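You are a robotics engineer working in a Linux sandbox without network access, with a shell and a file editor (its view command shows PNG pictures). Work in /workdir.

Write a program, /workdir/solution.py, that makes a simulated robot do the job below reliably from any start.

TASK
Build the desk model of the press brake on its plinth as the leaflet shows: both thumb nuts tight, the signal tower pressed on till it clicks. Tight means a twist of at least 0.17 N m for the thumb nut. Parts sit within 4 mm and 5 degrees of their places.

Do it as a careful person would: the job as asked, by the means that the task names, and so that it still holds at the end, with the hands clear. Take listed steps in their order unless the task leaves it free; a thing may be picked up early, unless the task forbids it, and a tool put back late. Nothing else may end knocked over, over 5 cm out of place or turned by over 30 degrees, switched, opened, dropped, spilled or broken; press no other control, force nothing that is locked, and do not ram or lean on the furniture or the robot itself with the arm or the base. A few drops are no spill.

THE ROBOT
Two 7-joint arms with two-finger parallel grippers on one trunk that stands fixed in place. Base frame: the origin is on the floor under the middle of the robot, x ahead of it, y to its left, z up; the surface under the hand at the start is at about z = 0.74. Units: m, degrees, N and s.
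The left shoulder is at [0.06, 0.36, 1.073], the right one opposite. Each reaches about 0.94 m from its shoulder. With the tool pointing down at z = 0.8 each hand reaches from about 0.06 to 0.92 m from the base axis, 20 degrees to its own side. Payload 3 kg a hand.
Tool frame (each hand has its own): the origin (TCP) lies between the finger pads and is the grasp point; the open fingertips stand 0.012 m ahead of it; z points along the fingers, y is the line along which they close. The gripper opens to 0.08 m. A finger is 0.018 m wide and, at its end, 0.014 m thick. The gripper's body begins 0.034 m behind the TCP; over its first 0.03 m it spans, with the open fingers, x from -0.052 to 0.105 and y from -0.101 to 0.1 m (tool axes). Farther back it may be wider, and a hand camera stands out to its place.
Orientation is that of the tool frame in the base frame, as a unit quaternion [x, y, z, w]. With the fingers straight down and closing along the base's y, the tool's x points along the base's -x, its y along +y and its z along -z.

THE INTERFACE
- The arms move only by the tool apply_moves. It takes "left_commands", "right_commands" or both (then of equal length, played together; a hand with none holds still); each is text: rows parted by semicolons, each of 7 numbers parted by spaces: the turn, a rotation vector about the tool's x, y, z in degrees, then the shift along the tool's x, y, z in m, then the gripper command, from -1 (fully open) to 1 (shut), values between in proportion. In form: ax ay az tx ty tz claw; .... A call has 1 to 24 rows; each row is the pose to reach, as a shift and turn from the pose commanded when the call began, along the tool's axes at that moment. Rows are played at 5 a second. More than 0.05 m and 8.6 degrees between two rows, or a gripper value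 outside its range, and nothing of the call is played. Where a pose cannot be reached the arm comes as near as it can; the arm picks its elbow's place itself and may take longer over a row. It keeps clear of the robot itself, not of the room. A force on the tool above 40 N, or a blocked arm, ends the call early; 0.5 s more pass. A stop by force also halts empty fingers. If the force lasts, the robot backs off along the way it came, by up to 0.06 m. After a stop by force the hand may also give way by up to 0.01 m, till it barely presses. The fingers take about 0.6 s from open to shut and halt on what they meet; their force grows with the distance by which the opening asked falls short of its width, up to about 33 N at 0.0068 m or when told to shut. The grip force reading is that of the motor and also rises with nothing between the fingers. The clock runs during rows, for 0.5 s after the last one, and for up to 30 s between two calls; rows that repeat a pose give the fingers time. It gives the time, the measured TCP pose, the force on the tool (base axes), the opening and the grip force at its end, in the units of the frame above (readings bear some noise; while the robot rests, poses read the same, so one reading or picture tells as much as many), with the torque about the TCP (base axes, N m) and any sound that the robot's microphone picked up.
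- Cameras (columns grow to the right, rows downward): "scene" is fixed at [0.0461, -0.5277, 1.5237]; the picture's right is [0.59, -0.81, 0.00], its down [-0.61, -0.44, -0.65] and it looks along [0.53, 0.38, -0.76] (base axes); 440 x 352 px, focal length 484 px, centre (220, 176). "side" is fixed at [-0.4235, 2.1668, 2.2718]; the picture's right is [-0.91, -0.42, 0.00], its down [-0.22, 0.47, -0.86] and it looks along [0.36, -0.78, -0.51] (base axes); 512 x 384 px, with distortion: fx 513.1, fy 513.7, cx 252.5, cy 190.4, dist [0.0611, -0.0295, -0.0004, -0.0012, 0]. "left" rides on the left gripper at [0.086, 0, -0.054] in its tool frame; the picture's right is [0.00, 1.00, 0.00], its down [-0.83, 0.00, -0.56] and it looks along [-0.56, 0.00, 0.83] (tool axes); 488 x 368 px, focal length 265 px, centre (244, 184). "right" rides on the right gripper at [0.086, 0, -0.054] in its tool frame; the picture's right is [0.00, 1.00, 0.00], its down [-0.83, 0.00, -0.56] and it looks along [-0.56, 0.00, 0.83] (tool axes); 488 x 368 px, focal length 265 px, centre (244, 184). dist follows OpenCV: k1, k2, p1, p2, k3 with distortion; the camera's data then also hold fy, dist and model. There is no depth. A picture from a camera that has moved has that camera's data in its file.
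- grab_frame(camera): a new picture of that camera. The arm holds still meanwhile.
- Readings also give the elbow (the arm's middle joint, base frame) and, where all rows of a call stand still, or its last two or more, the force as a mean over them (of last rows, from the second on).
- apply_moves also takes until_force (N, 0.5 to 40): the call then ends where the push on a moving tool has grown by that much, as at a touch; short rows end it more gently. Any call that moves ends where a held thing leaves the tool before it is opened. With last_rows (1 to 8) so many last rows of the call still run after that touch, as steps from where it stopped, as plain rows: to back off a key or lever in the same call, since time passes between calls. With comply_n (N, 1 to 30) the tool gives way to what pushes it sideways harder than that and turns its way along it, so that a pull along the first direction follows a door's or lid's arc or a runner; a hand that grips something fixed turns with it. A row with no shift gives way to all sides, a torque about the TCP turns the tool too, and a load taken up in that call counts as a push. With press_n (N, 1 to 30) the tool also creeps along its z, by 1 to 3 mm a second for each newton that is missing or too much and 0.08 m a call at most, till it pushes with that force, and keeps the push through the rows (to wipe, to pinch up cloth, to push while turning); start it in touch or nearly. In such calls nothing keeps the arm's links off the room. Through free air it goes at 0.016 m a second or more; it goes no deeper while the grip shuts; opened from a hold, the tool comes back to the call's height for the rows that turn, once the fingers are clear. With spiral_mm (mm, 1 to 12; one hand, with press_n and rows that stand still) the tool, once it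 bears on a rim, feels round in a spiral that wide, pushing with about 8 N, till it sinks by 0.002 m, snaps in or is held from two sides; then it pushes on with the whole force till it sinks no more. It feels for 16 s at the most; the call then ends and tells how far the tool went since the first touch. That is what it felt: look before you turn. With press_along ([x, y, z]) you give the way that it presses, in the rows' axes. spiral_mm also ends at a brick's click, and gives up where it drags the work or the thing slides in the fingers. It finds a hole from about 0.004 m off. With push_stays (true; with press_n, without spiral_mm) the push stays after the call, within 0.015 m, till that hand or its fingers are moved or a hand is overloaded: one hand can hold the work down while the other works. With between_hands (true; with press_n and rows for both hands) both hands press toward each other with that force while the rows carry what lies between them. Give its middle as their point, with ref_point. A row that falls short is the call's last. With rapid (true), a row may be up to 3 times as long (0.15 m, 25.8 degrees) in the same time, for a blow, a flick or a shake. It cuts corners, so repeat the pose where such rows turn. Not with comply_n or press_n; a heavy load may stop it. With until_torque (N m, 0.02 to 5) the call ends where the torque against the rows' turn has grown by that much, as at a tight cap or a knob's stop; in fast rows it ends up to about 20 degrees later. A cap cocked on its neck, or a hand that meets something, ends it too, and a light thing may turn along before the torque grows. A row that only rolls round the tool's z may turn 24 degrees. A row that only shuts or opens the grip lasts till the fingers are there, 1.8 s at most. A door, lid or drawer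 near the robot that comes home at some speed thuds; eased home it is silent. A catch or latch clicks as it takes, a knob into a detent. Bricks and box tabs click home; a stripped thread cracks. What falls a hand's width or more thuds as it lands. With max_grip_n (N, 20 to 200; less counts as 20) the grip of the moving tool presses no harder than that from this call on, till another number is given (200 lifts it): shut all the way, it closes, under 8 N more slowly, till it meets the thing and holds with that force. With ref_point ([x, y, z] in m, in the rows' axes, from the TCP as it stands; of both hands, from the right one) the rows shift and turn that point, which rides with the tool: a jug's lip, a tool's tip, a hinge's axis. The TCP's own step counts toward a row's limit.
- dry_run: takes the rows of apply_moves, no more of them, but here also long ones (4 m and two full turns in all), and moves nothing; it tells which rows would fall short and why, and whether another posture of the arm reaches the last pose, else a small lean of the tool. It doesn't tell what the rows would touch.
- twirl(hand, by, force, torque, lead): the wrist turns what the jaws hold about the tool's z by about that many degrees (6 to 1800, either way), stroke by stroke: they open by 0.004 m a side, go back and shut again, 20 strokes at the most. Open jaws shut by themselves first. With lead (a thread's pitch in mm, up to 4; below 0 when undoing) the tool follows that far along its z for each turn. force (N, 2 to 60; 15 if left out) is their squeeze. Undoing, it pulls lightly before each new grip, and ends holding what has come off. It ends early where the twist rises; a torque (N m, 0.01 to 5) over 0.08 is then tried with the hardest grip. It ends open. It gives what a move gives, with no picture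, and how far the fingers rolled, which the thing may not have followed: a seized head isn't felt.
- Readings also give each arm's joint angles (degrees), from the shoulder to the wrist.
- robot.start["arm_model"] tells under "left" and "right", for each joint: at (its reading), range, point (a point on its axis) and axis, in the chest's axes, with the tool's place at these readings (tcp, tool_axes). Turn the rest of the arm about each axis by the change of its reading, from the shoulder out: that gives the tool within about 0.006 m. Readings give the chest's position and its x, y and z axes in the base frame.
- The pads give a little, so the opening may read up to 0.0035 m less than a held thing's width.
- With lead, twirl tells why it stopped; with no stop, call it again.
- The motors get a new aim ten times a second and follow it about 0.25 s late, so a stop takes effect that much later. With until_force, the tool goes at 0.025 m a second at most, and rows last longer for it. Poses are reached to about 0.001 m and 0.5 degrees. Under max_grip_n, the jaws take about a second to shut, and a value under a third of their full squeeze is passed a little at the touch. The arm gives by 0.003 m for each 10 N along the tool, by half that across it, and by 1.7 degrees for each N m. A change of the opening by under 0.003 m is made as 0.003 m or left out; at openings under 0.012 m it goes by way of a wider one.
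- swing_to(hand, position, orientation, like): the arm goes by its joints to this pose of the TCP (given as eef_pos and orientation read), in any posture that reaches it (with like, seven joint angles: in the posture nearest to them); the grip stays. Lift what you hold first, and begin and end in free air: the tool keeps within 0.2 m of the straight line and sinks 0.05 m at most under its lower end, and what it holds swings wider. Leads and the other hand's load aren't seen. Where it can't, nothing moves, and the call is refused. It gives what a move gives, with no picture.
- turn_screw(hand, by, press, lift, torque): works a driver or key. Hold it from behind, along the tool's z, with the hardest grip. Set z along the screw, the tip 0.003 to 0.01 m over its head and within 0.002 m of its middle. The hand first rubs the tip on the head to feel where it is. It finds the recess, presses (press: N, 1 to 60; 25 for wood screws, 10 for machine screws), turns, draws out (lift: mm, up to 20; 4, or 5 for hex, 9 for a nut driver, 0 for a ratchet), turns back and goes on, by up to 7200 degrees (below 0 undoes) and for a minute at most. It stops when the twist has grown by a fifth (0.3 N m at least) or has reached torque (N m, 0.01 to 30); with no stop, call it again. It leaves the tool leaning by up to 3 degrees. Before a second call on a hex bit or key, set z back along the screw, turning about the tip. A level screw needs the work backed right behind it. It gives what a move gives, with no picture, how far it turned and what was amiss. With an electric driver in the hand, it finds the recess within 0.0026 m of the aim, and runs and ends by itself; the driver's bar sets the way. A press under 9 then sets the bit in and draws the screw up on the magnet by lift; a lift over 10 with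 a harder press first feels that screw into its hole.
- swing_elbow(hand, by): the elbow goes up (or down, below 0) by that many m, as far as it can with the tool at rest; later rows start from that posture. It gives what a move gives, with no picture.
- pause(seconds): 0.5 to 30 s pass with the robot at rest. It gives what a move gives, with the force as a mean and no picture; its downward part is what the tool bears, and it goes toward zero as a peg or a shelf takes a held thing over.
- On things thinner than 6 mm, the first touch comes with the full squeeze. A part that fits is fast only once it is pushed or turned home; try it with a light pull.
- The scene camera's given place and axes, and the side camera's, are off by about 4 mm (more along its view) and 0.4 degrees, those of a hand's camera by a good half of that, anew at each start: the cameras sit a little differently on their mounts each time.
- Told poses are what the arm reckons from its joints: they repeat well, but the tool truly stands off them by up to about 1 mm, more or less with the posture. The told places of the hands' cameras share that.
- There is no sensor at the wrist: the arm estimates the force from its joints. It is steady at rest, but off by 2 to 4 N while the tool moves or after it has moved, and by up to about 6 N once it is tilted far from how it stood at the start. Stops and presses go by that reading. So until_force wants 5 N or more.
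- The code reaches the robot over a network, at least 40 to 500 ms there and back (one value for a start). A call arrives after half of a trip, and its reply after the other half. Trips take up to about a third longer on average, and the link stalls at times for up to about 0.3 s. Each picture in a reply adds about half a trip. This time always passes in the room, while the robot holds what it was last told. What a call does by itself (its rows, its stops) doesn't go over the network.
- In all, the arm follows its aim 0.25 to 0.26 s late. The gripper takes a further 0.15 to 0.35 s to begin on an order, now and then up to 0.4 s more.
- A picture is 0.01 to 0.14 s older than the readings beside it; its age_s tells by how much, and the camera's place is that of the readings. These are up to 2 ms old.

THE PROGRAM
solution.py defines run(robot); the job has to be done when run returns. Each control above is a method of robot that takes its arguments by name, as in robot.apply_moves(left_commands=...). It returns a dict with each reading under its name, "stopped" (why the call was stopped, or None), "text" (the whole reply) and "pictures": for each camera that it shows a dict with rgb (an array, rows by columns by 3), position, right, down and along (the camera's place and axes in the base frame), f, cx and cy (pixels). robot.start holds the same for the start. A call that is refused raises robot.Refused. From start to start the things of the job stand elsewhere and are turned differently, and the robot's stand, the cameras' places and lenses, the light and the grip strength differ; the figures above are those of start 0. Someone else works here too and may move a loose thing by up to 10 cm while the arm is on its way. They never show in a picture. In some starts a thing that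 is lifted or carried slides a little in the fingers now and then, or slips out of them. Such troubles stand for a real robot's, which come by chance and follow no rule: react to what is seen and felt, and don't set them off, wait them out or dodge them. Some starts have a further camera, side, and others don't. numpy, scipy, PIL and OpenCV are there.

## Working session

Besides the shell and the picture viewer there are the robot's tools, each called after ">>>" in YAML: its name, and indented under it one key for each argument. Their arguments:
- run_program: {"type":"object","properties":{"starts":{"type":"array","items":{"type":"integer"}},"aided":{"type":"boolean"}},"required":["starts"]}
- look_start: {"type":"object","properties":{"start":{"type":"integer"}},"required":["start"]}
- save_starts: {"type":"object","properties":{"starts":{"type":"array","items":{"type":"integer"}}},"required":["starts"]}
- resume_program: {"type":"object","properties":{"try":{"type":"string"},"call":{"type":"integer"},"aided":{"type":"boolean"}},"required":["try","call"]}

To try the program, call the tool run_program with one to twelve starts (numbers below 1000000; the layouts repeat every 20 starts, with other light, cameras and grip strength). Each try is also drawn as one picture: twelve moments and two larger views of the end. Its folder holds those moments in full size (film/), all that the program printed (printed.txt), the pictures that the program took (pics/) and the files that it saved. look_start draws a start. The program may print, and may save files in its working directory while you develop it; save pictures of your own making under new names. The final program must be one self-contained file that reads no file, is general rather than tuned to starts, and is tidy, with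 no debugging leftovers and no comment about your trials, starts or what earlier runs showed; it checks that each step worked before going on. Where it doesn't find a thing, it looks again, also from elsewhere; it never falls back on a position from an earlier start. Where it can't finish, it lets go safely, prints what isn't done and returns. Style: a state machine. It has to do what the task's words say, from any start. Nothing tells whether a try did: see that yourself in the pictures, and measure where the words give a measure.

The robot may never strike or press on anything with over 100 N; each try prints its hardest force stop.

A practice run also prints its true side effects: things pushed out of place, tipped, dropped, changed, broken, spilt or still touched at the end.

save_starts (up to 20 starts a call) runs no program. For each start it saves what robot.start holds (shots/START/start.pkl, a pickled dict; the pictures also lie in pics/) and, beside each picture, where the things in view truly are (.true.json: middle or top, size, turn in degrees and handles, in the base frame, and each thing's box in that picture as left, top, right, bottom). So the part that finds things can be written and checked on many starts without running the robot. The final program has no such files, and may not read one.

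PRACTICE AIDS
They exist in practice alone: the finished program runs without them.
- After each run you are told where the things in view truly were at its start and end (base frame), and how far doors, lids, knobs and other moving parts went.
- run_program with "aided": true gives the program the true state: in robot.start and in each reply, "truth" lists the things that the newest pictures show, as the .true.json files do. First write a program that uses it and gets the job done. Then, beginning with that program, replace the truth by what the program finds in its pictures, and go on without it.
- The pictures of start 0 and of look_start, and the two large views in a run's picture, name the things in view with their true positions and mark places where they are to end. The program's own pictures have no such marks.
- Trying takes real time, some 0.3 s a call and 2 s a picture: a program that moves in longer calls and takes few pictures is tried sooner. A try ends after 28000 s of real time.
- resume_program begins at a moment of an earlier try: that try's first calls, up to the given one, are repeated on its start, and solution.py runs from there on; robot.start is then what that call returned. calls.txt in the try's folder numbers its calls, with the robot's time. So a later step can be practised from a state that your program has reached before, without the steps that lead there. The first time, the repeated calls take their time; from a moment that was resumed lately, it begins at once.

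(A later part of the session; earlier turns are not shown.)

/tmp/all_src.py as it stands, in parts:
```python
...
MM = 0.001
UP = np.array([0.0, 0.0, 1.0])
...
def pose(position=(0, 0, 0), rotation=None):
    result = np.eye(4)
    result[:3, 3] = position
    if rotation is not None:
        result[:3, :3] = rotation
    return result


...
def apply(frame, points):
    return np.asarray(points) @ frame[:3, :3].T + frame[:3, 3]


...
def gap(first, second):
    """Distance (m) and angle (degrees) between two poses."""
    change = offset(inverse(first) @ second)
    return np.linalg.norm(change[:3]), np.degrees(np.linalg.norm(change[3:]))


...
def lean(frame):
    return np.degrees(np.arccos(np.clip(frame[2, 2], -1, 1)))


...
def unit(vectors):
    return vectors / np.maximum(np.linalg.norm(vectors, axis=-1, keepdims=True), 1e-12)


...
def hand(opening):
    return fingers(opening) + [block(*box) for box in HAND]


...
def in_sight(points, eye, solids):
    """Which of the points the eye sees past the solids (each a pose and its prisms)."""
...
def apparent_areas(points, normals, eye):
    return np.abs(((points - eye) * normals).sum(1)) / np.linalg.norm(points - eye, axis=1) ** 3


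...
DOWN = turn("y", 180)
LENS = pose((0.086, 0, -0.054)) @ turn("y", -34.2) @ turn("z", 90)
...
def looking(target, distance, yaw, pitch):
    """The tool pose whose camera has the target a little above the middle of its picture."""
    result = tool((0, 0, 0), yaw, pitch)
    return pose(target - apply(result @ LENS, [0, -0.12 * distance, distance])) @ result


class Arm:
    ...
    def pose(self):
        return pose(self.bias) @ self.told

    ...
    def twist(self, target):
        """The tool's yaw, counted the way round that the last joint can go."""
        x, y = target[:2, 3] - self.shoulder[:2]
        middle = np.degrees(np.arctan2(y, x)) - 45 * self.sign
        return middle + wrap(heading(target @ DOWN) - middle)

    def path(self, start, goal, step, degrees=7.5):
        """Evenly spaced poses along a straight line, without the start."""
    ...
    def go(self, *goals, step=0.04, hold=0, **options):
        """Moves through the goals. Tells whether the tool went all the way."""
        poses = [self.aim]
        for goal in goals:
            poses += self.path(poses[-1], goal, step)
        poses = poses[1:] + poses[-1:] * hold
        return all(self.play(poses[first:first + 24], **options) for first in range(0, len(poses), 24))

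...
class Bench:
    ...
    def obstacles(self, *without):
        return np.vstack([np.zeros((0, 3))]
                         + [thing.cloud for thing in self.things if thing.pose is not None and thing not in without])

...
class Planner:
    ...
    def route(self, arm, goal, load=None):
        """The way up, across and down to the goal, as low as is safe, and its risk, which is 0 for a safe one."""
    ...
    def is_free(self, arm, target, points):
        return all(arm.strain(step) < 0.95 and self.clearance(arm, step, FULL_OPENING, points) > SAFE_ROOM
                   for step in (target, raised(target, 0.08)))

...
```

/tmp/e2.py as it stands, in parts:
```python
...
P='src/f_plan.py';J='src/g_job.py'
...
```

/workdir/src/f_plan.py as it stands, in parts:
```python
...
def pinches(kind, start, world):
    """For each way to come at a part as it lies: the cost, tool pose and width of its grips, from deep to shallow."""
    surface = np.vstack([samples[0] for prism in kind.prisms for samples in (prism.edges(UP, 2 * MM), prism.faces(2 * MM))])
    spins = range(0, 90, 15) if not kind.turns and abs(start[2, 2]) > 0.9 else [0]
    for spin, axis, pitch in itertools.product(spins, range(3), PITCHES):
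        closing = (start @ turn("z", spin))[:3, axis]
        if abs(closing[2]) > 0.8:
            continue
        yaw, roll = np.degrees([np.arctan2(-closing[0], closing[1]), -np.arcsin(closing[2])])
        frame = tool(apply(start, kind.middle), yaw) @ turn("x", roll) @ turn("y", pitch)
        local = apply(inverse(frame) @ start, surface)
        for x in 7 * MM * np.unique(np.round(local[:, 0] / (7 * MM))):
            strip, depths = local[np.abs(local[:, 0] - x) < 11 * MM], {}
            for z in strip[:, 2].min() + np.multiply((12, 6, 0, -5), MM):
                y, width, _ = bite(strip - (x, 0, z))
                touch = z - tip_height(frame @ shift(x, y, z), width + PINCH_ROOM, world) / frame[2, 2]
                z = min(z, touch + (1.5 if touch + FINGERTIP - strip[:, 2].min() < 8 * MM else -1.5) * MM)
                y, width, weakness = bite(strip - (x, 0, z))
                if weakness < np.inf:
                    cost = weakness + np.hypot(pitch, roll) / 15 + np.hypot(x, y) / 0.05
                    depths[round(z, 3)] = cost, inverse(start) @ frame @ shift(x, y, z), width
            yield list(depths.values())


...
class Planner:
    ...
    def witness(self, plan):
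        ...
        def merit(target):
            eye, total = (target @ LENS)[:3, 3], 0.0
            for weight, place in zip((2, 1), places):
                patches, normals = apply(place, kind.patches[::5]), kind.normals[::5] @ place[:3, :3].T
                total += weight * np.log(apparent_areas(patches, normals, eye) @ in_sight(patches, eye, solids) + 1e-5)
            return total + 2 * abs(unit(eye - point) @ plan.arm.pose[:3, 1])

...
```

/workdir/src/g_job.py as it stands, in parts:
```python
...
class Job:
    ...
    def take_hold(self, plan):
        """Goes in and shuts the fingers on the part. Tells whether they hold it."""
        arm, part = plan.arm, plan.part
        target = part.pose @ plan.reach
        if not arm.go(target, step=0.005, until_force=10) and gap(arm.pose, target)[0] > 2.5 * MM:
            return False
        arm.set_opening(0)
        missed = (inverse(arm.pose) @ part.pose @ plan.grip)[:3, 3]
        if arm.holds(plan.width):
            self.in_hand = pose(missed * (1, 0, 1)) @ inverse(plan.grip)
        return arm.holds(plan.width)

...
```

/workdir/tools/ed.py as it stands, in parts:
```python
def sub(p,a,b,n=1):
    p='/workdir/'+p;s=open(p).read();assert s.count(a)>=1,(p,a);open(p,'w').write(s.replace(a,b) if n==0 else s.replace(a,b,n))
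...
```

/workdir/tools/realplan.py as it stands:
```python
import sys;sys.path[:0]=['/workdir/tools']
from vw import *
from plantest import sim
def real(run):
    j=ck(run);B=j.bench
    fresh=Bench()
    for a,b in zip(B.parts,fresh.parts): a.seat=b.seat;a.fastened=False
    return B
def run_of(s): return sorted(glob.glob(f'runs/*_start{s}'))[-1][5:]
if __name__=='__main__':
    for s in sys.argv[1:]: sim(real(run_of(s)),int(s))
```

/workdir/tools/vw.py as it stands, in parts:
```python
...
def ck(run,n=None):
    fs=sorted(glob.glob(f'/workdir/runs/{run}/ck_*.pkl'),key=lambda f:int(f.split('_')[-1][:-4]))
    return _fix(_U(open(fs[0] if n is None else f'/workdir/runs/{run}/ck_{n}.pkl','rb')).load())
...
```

```bash
cd /workdir && grep -n -A22 "^AIM fence post" runs/021_start178/log.txt | grep -v "err \[" | cut -c1-170 | head -75
```

```text
344:AIM fence post @154 t=345 cpu=48
345-   #155 view 43 right
346-   #156 view 44 left
347-     align plinth 3 [-0.12 -0.45  0.    0.    0.   -0.09] e 0.72 c 0.83 truth-est [0.45 0.32 0.  ] yaw 0 tilt 0
348-     align plinth 3 [ 0.27 -0.27  0.12  0.    0.    0.01] e 0.80 c 0.84 truth-est [ 0.18  0.6  -0.12] yaw 0 tilt 0
349-     align plinth 3 [-0.38  0.34 -0.29  0.    0.    0.08] e 0.67 c 0.83 truth-est [0.56 0.25 0.17] yaw 0 tilt 0
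350-     align fence post 1 [ 0.29  0.45  0.13  0.08 -0.13 -0.  ] e 0.63 c 0.90 truth-est [-0.17 -0.22  1.63] yaw 0 tilt 1
351-     align fence post 1 [ 0.03  4.15  1.28 -0.68 -0.07 -0.  ] e 0.73 c 0.92 truth-est [ 0.05 -4.42  0.43] yaw 0 tilt 1
352-     align fence post 1 [ 0.01  1.57  0.14  0.93 -0.02 -0.  ] e 0.74 c 0.88 truth-est [ 0.06 -5.37  0.38] yaw -0 tilt 1
353-INSERT fence post @156 t=345 cpu=49
354-   #157 348s r  [631.3  45.9 872. ] F [-0.9  1.3  0.7] Mz 0.06 o 4.8 g 37
356-   #158 349s r  [631.2  46.2 868.2] F [-0.9  1.   1.1] Mz 0.14 o 4.8 g 36
358-   #159 352s r {'until_force': 7} [631.7  46.2 864. ] F [-0.8  1.2  1. ] Mz 0.11 o 4.8 g 36 stopped in row 8 (right hand): the force on the tool changed by as much as
360-   #160 353s r  [631.   45.6 877.8] F [ 0.6  0.8 -0.6] Mz -0.16 o 4.8 g 37
362:AIM fence post @160 t=353 cpu=49
363-   #161 view 45 right
364-   #162 view 46 left
365-     align plinth 3 [ 0.1   0.11 -0.    0.    0.   -0.01] e 0.71 c 0.91 truth-est [0.47 0.15 0.  ] yaw 0 tilt 0
366-     align plinth 3 [ 1.18 -0.56  0.    0.    0.   -0.06] e 0.79 c 0.87 truth-est [-0.71  0.7  -0.  ] yaw 0 tilt 0
367-     align plinth 3 [-1.16  0.66 -0.09  0.    0.    0.16] e 0.68 c 0.94 truth-est [0.45 0.05 0.09] yaw -0 tilt 0
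368-     align fence post 1 [ 0.16 -0.04  0.04 -0.02 -0.08  0.  ] e 0.72 c 0.89 truth-est [ 0.08 -5.78  0.55] yaw 0 tilt 1
369-     align fence post 1 [ 0.1  -4.65  1.35 -4.49 -0.03  0.01] e 0.77 c 0.87 truth-est [ 0.11 -4.07 -0.97] yaw -0 tilt 1
370-     align fence post 1 [ 0.01 -0.02 -0.   -0.03 -0.01 -0.  ] e 0.77 c 0.87 truth-est [ 0.11 -4.07 -0.97] yaw -0 tilt 1
371-INSERT fence post @162 t=353 cpu=50
372-   #163 356s r  [631.1  45.3 871.7] F [0.2 0.2 0.2] Mz -0.01 o 4.8 g 37
374-   #164 357s r  [630.9  45.4 868.2] F [ 0.7 -0.8 -0.3] Mz -0.02 o 4.8 g 37
376-   #165 359s r {'until_force': 7} [631.3  45.4 864. ] F [-0.4 -0.1  0.6] Mz 0.07 o 4.8 g 37 stopped in row 7 (right hand): the force on the tool changed by as much as
378-   #166 361s r  [631.1  45.1 877.7] F [-0.3  1.  -0.2] Mz -0.1 o 4.8 g 37
380:AIM fence post @166 t=361 cpu=50
381-   #167 view 47 right
382-   #168 view 48 left
383-     align plinth 3 [-0.17 -0.21 -0.    0.    0.   -0.05] e 0.71 c 0.91 truth-est [0.62 0.25 0.  ] yaw -0 tilt 0
384-     align plinth 3 [ 0.22 -0.27  0.13  0.    0.   -0.08] e 0.78 c 0.82 truth-est [ 0.4   0.52 -0.13] yaw 0 tilt 0
385-     align plinth 3 [-0.39  0.3  -0.39  0.    0.    0.11] e 0.68 c 0.93 truth-est [0.79 0.22 0.26] yaw -0 tilt 0
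386-     align fence post 1 [-0.1   0.02  0.08 -0.02 -0.    0.  ] e 0.69 c 0.87 truth-est [ 0.45 -5.85  0.56] yaw 0 tilt 2
387-     align fence post 1 [-0.06 -5.12  1.87 -5.41 -0.02  0.02] e 0.76 c 0.85 truth-est [ 0.42 -4.16 -1.45] yaw 0 tilt 2
388-     align fence post 1 [ 0.   -0.    0.03 -0.08 -0.01 -0.  ] e 0.76 c 0.86 truth-est [ 0.42 -4.2  -1.49] yaw 0 tilt 2
389-INSERT fence post @168 t=361 cpu=51
390-   #169 363s r  [631.8  47.  871.7] F [0.7 0.8 0.5] Mz 0.08 o 4.8 g 37
392-   #170 364s r  [631.7  46.9 867.5] F [0.8 1.3 0.1] Mz -0.08 o 4.8 g 37
394-   #171 367s r {'until_force': 7} [632.3  47.7 863.9] F [ 0.4  0.8 -0.8] Mz -0.02 o 4.8 g 37 stopped in row 8 (right hand): the force on the tool changed by as much a
396-   #172 368s r  [631.5  46.6 878. ] F [-0.2  0.6 -1.9] Mz -0.11 o 4.8 g 37
398:AIM fence post @172 t=368 cpu=51
399-   #173 view 49 right
400-   #174 view 50 left
401-     align plinth 3 [-0.05 -0.02  0.    0.    0.   -0.06] e 0.71 c 0.89 truth-est [0.84 0.24 0.  ] yaw -0 tilt 0
402-     align plinth 3 [ 0.53 -0.3   0.14  0.    0.   -0.07] e 0.78 c 0.84 truth-est [ 0.31  0.55 -0.14] yaw 0 tilt 0
403-     align plinth 3 [-0.47  0.41 -0.    0.    0.    0.15] e 0.68 c 0.91 truth-est [ 0.78  0.13 -0.13] yaw -0 tilt 0
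404-     align fence post 1 [-0.28  0.11  0.08  0.01  0.06 -0.  ] e 0.69 c 0.87 truth-est [ 0.2  -7.02  0.19] yaw 0 tilt 2
405-     align fence post 1 [-0.28 -6.69  1.52 -5.87  0.06  0.02] e 0.78 c 0.87 truth-est [ 0.2  -3.99 -1.46] yaw 0 tilt 2
406-     align fence post 1 [-0.02 -0.05 -0.01 -0.06  0.01  0.  ] e 0.78 c 0.87 truth-est [ 0.21 -3.98 -1.45] yaw 0 tilt 2
407-INSERT fence post @174 t=368 cpu=52
408-   #175 371s r  [630.7  41.4 870.3] F [-0.8  0.9 -0.6] Mz -0.11 o 4.8 g 37
410-   #176 372s r  [630.6  41.7 865.9] F [-0.5  0.7 -0.1] Mz 0.09 o 4.8 g 37
412-   #177 376s r {'until_force': 7} [630.7  42.6 849.9] F [0.3 0.5 0.9] Mz 0.04 o 4.8 g 37 stopped in row 14 (right hand): the force on the tool changed by as much as w
414-RELEASE fence post @177 t=376 cpu=52
415-   #178 378s r  [630.3  42.3 849.8] F [-0.4  0.5 -0.2] Mz -0.01 o 12.0 g 0
417-   #179 379s r  [630.7  42.1 894.8] F [-0.5  0.8 -2.2] Mz -0.25 o 12.0 g 0
419-INSPECT fence post @179 t=379 cpu=52
420-   #180 view 51 right
--
451:AIM fence post @190 t=410 cpu=54
452-   #191 view 54 right
453-   #192 view 55 left
454-     align plinth 4 [ 0.63 -0.09  0.    0.    0.   -0.06] e 0.73 c 0.86 truth-est [0.03 0.19 0.  ] yaw 0 tilt 0
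455-     align plinth 4 [ 0.63 -0.47  0.09  0.    0.    0.03] e 0.82 c 0.85 truth-est [-0.6   0.65 -0.09] yaw 0 tilt 0
456-     align plinth 4 [-0.47  0.72 -0.41  0.    0.    0.  ] e 0.68 c 0.88 truth-est [-0.13 -0.06  0.32] yaw 0 tilt 0
457-     align fence post 1 [ 0.89  0.18 -0.08 -0.05 -0.28 -0.  ] e 0.69 c 0.97 truth-est [0.43 0.19 0.3 ] yaw 0 tilt 1
458-     align fence post 1 [ 0.72  0.09 -1.17 -0.1   0.39  0.  ] e 0.70 c 0.97 truth-est [0.14 0.24 1.4 ] yaw 0 tilt 1
459-     align fence post 1 [ 0.02  0.   -0.06 -0.04 -0.04 -0.  ] e 0.70 c 0.96 truth-est [0.14 0.21 1.46] yaw 0 tilt 1
460-INSERT fence post @192 t=410 cpu=55
461-   #193 413s r  [556.3  50.5 874. ] F [ 0.2 -0.2  0.3] Mz 0.04 o 5.0 g 38
463-   #194 414s r  [556.3  50.4 870.4] F [-0.7  0.5  1.5] Mz -0.07 o 5.0 g 36
465-   #195 418s r {'until_force': 7} [556.7  50.7 852. ] F [-0.5  0.7  4.2] Mz -0.02 o 5.0 g 36
467-RELEASE fence post @195 t=418 cpu=55
```

```bash
cd /workdir && python tools/vw.py 021_start178 43 44 43o 44o
```

```text
(no output)
```

View /workdir/view/v.png

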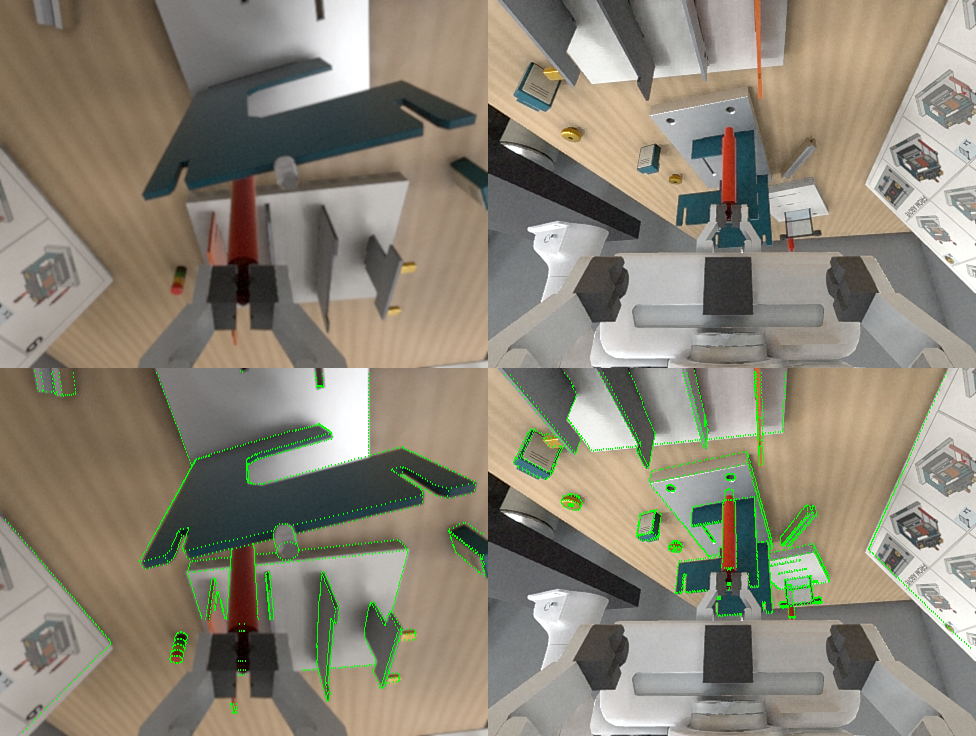

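```bash
cd /workdir && cat > /tmp/w.py <<'E'
import sys;sys.path[:0]=['/workdir/tools']
from vw import *
j=ck('021_start178',154);P=j.planner;plan=j.plan
arm,kind=plan.arm.other,plan.part.kind
places=(plan.part.pose,plan.goal);drop=places[0][2,3]-places[1][2,3]
points=np.vstack([P.bench.obstacles(),plan.arm.cloud,plan.arm.cloud-drop*UP])
solids=[(plan.arm.pose,hand(plan.width))]+[(t.pose,t.kind.prisms) for t in P.bench.model]
point=np.mean([apply(p,kind.middle) for p in places],0)
print(plan.arm.twist(plan.arm.pose),lean(plan.arm.pose@DOWN))
arm.commanded=arm.rest
for yaw,pitch in itertools.product(range(-180,180,15),(0,15,30)):
    for d in (0.2,0.24,0.28,0.33,0.39):
        t=looking(point,d,yaw,pitch)
        if P.is_free(arm,t,points):
            eye=(t@LENS)[:3,3];tot=0
            for w,pl in zip((2,1),places):
                pa,no=apply(pl,kind.patches[::5]),kind.normals[::5]@pl[:3,:3].T
                tot+=w*np.log(apparent_areas(pa,no,eye)@in_sight(pa,eye,solids)+1e-5)
            print(yaw,pitch,d,'%.2f %.2f'%(tot,abs(unit(eye-point)@plan.arm.pose[:3,1])),'risk %.2f'%P.route(arm,t)[1]);break
E
python /tmp/w.py
```

```text
74.88567268705502 0.229171354222572
-120 15 0.39 -18.15 0.17 risk 0.00
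-120 30 0.33 -16.50 0.21 risk 0.00
-105 15 0.39 -18.03 0.00 risk 0.00
-105 30 0.28 -15.38 0.00 risk 0.00
-90 15 0.39 -18.18 0.18 risk 0.00
-90 30 0.33 -16.51 0.22 risk 0.00
-75 15 0.39 -18.21 0.34 risk 0.00
-75 30 0.33 -16.58 0.42 risk 0.00
-60 30 0.33 -16.62 0.60 risk 0.00
-45 30 0.39 -17.66 0.73 risk 0.00
-30 30 0.39 -17.71 0.82 risk 0.00
-15 30 0.39 -17.69 0.84 risk 0.00
```

```bash
cd /workdir && python - <<'E'
import sys;sys.path[:0]=['tools']
from ed import *
sub('src/f_plan.py',"return total + 2 * abs(unit(eye - point) @ plan.arm.pose[:3, 1])","return total + 1.5 * np.log(0.15 + abs(unit(eye - point) @ plan.arm.pose[:3, 1]))")
sub('src/f_plan.py',"np.hypot(x, y) / 0.05","np.hypot(x, y) / 0.035")
sub('src/g_job.py',"""        if not arm.go(target, step=0.005, until_force=10) and gap(arm.pose, target)[0] > 2.5 * MM:
            return False
""","""        arm.go(target, step=0.0015 if plan.pinched else 0.005, until_force=10)
        if gap(arm.pose, target)[0] > (3.5 if plan.pinched else 2.5) * MM:
            return False
""")
E
rm -f /tmp/shot*.pkl; python build.py && cat tools/sim.py | head -80; cat tools/cases.py | head -20; cat tools/st.py
```

```text
2152 lines
"""stand-in for the simulator: ideal arms, a plain renderer and falling bodies.  sim.py START[:seed] ... runs solution.py"""
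import sys,os,time,runpy;sys.path[:0]=['/workdir/tools']
os.environ['OMP_NUM_THREADS']=os.environ['OPENBLAS_NUM_THREADS']='1'
from realplan import *
from scipy import ndimage
cv2.setNumThreads(1)
RGB=dict(wood=(190,156,114),light=(215,217,217),grey=(140,142,142),dark=(48,49,49),teal=(45,90,98),green=(60,150,70),red=(210,90,30),yellow=(220,180,40),cream=(215,208,178))
DRAW={}
def render(cam,solids,table,rng,f=265.,S=2):
    W,H=488*S,368*S;u,v=np.meshgrid(np.float32((np.arange(W)+.5)/S-244)/f,np.float32((np.arange(H)+.5)/S-184)/f)
    z=np.full((H,W),9,np.float32);im=np.full((H,W,3),90,np.uint8);ci=inverse(cam);L=ci[:3,:3]@unit(np.array([-.4,.25,.9]))
    def face(loops,col):
        P=loops[0]
        n=np.cross(P-P[0],np.roll(P,-1,0)-P[0]).sum(0);n=unit(n);d=n@P[0]
        if d>0:n,d=-n,-d
        if P[:,2].max()<.01:return
        if P[:,2].min()<.01:
            Q=[]
            for a,b in zip(P,np.roll(P,-1,0)):
                if a[2]>=.01:Q.append(a)
                if (a[2]>=.01)!=(b[2]>=.01):Q.append(a+(b-a)*(.01-a[2])/(b[2]-a[2]))
            loops=[np.array(Q)]
        U=[(l[:,:2]/l[:,2:]*f+(244,184))*S-.5 for l in loops]
        a=np.clip(np.floor(U[0].min(0)),0,(W,H)).astype(int);b=np.clip(np.ceil(U[0].max(0))+1,0,(W,H)).astype(int)
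        if (b<=a).any():return
        m=np.zeros((b-a)[::-1],np.uint8);cv2.fillPoly(m,[np.round((x-a)*16).astype(np.int32) for x in U],1,shift=4);s=np.s_[a[1]:b[1],a[0]:b[0]]
        dep=np.clip(d/(n[0]*u[s]+n[1]*v[s]+n[2]-1e-12),P[:,2].min(),P[:,2].max());m=(m>0)&(dep<z[s]);z[s][m]=dep[m];im[s][m]=np.array(col)*(.72+.3*(n@L))
    (x0,y0),(x1,y1)=table
    face([apply(ci,[(x0,y0,TABLE_Z),(x1,y0,TABLE_Z),(x1,y1,TABLE_Z),(x0,y1,TABLE_Z)])],RGB['wood'])
    for T,prisms in solids:
        M=ci@T
        for p in prisms:
            col=RGB.get(p.colour,(110,111,111));lo=[apply(M,p.lift(l,p.low)) for l in p.loops];hi=[apply(M,p.lift(l,p.high)) for l in p.loops]
            c=np.vstack([lo[0],hi[0]])
            if any((s*c[:,i]*f>c[:,2]*w).all() for i,w in((0,244),(1,184)) for s in(1,-1)):continue
            face(lo,col);face(hi,col)
            for A,B in zip(lo,hi):
                for i in range(len(A)):face([np.array([A[i-1],A[i],B[i],B[i-1]])],col)
    im=cv2.GaussianBlur(cv2.resize(im,(488,368),interpolation=cv2.INTER_AREA).astype(np.float32),(0,0),.6)
    return np.clip(im+rng.normal(0,1.5,im.shape),0,255).astype(np.uint8)
_SDF={}
def sdf(kind):
    if kind not in _SDF:
        h=.001 if kind.size<.3 else .004;lo=kind.corners.min(0)-4*h;n=(np.ptp(kind.corners,axis=0)/h+9).astype(int);ax=[lo[i]+h*np.arange(n[i]) for i in range(3)];D=np.full(n,1.,np.float32)
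        for p in kind.prisms:
            a,b,c=p.order;F=np.stack(np.meshgrid(ax[a],ax[b],indexing='ij'),-1).reshape(-1,2);rel=F[:,None]-p.starts
            t=np.clip((rel*p.sides).sum(2)/(p.sides**2).sum(1),0,1);d2=(np.linalg.norm(rel-t[...,None]*p.sides,axis=2).min(1)*np.where(p.encloses(F),-1,1)).reshape(n[a],n[b])
            D=np.minimum(D,np.maximum(d2[:,:,None],np.maximum(p.low-ax[c],ax[c]-p.high)).transpose(np.argsort(p.order)))
        G=unit(np.stack(np.gradient(D),-1));pts=np.vstack([kind.corners]+[p.edges(np.ones(3),.002 if kind.size<.3 else .006)[0] for p in kind.prisms]+([p.faces(.004)[0] for p in kind.prisms] if not kind.turns else []))
        _SDF[kind]=lo,h,n,D,G,pts
    return _SDF[kind]
def inside(kind,P):
    lo,h,n,D,G,_=sdf(kind);I=np.round((P-lo)/h).astype(int);k=np.flatnonzero(((I>=0)&(I<n)).all(1));I=I[k];g=G[tuple(I.T)];d=D[tuple(I.T)]+((P[k]-lo-I*h)*g).sum(1);m=d<0
    return k[m],-d[m],g[m]
def fall(part,world,v=(0,0,0),w=(0,0,0),T=2.):
    k=part.kind;A=np.linalg.norm(k.normals,axis=1);com=A@k.patches/A.sum();r=k.patches-com;I=(np.eye(3)*(A@(r**2).sum(1))-(r*A[:,None]).T@r)/A.sum();Ii=inverse(I)
    pts=sdf(k)[5]-com;R=part.pose[:3,:3].copy();x=apply(part.pose,com);v=np.array(v,float);w=np.array(w,float);t=0;still=0
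    others=[(o,apply(o.pose,sdf(o.kind)[5])) for o in world if o is not part and o.pose is not None];others=[(o,c,c.min(0),c.max(0)) for o,c in others]
    while t<T and still<.12:
        sp=np.linalg.norm(v)+np.linalg.norm(w)*k.size/2;dt=min(.004,.0007/(sp+1e-6));t+=dt;still=still+dt if sp<.012 else 0
        v[2]-=9.81*dt;P=pts@R.T+x;lo,hi=P.min(0),P.max(0);m=P[:,2]<TABLE_Z;C=[(P[m],TABLE_Z-P[m,2],np.tile(UP,(m.sum(),1)))]
        for o,c,a,b in others:
            if (a>hi).any() or (b<lo).any():continue
            i,d,g=inside(o.kind,(P-o.pose[:3,3])@o.pose[:3,:3]);C.append((P[i],d,g@o.pose[:3,:3].T))
            i,d,g=inside(k,(c-x)@R+com);C.append((c[i],d,-g@R.T))
        p,d,n=(np.concatenate(z) for z in zip(*C))
        if len(d):
            sel=[d.argmax()];F=np.c_[p,n*.01];dist=np.linalg.norm(F-F[sel[0]],axis=1)
            while len(sel)<8 and dist.max()>.003: sel.append(dist.argmax());dist=np.minimum(dist,np.linalg.norm(F-F[sel[-1]],axis=1))
            r,d,n=p[sel]-x,d[sel],n[sel];t1=unit(np.cross(n,(.31,.57,.76)));B=np.stack([n,t1,np.cross(n,t1)],1);J=np.concatenate([B,np.cross(r[:,None],B)],2).reshape(-1,6)
            Mi=np.eye(6);Mi[3:,3:]=R@Ii@R.T;K=J@Mi@J.T;b=J@np.r_[v,w];b[::3]-=np.minimum(np.maximum(d-.0003,0)*30,.03);lam=np.zeros(len(b));st=1/(np.linalg.eigvalsh(K)[-1]+1e-9);y=lam
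            for it in range(30):
                l=(y-st*(K@y+b)).reshape(-1,3);l[:,0]=np.maximum(l[:,0],0);l[:,1:]*=np.minimum(1,.6*l[:,:1]/(np.hypot(l[:,1:2],l[:,2:])+1e-12));l=l.ravel();y=l+.7*(l-lam);lam=l
            dv=Mi@J.T@lam;v+=dv[:3];w=(w+dv[3:])*(1-4*dt)
        x=x+v*dt;R=cv2.Rodrigues(w*dt)[0]@R
    part.pose=pose(x-R@com,R)
def pinched(part,T,opening):
    P=apply(inverse(T)@part.pose,np.vstack([sdf(part.kind)[5],part.kind.patches]));P=P[(np.abs(P[:,0])<.009)&(np.abs(P[:,1])<opening/2+.002)&(P[:,2]<.012)&(P[:,2]>-.012)]
    return (P[:,1].min(),P[:,1].max()) if len(P) else None
class Sim:
"""falls of every carried part in every layout, by the stand-in's physics"""
import sys;sys.path[:0]=['/workdir/tools']
from sim import *
import data as D
LAY={0:160,1:161,2:162,3:143,4:164,5:145,6:166,7:147,8:148,9:169,10:170,11:171,12:152,13:173,14:154,15:155,16:176,17:177,18:138,19:179}
def snap(B): return dict(table=B.table,things=[(t.pose,t.fitted,t.rack is not None,t.seat) for t in B.things])
def load(c):
    B=Bench();B.table=c['table']
    for t,(p,f,r,s) in zip(B.things,c['things']): t.pose,t.fitted,t.seat=p,f,s;t.rack=t.rack if r else None;t.fastened=f
    return B,B.things[c['i']]
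def cases(): return [c for f in sorted(glob.glob('/workdir/dev/cases_*.pkl')) for c in pickle.load(open(f,'rb'))]
def thumb(B,part,txt='',extra=()):
    cam=looking(part.middle,.16+part.kind.size*.6,np.degrees(np.arctan2(*(B.plinth.middle-part.middle)[1::-1]))+50,10)@LENS
    im=np.ascontiguousarray(render(cam,[(t.pose,DRAW.get(t.kind,t.kind.prisms)) for t in B.things if t.pose is not None]+list(extra),B.table,np.random.default_rng())[45:255,130:358,::-1]);cv2.putText(im,txt,(3,14),0,.45,(255,0,0),1);return im
def sheet(ims,k=7):
    ims=list(ims)
    while len(ims)%k: ims.append(ims[0]*0)
    cv2.imwrite('/workdir/view/v.png',np.vstack([np.hstack(ims[i:i+k]) for i in range(0,len(ims),k)]))
if __name__=='__main__':
    import mock
"""one line of states per run"""
import sys,glob,re
for d in sorted(glob.glob(f'/workdir/runs/{sys.argv[1]}*')):
    L=open(d+'/log.txt').read().split('\n');out=[]
    for l in L:
        m=re.match(r'([A-Z_]+) (.*)@',l)
        if m:
            if m[1]=='APPROACH':
                a=re.match(r'(\w+) (.*) (left|right) cost (\S+) pitch (\S+)',m[2]);out.append('| '+('' if a[1]=='FIT' else a[1]+'-')+a[2].split()[-1]+':'+a[3][0]+('/'+a[5] if a[5]!='0' else ''))
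            else: out.append(m[1])
        elif 'REFUSED' in l: out.append('!refused')
        elif 'leant' in l: out.append('!leant')
        elif 'left the tool' in l or 'no longer' in l: out.append('!slip')
        elif 'heard' in l: out.append('!'+re.search(r'heard: (\w+)',l)[1])
        elif 'force limit' in l or 'blocked' in l: out.append('!force')
    s=' '.join(out)+' '
    for p in('GRASP CARRY AIM INSERT RELEASE INSPECT CHOOSE','GRASP CARRY AIM INSERT START_THREAD TIGHTEN RELEASE INSPECT CHOOSE','GRASP CARRY AIM INSERT PRESS !snap INSPECT CHOOSE','GRASP CARRY AIM SET_DOWN CHOOSE','GRASP CARRY AIM SET_DOWN SEARCH CHOOSE'):
        s=re.sub(r'(\| \S+) '+p,r'\1',s)
    s=s.replace('CARRY AIM INSERT RELEASE INSPECT CHOOSE','ok').replace('HAND_OVER','HO').replace('SEARCH','S').replace(' CHOOSE','').replace('GRASP','G').replace('CARRY','C')
    print(d.split('/')[-1],s.replace(' | ',', '))
```

```bash
cd /workdir && rm -rf runs/sim_*; (timeout 560 python tools/sim.py 160 > /tmp/s1.txt 2>&1 & timeout 560 python tools/sim.py 148 > /tmp/s2.txt 2>&1; wait); tail -n 5 /tmp/s1.txt /tmp/s2.txt; python tools/st.py sim_
```

```text
==> /tmp/s1.txt <==
The model is built.
160 unfitted: [] clock 1006 cpu 98

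==> /tmp/s2.txt <==
The model is built.
148 unfitted: [] clock 1002 cpu 121
sim_s148_0 SURVEY, gauge:l, bed:l, TOW-bed:l G TOW RELEASE INSPECT, SET_ASIDE-housing:r/16, die:l, frame:r, frame:r, ram:l, bar:l, housing:r, housing:r, cover:r, nut:l, nut:r, post:r/8, post:r/8, tower:l/27 G C AIM INSERT PRESS INSPECT, panel:r/8 FINISH 
sim_s160_0 SURVEY, gauge:l, bed:l, SET_ASIDE-housing:r, die:r, frame:r, frame:r, ram:l, bar:l, housing:r, housing:l, cover:r, nut:r, nut:r, post:r/8, post:r/8, tower:l G C AIM INSERT PRESS INSPECT, panel:r/8 FINISH 
```

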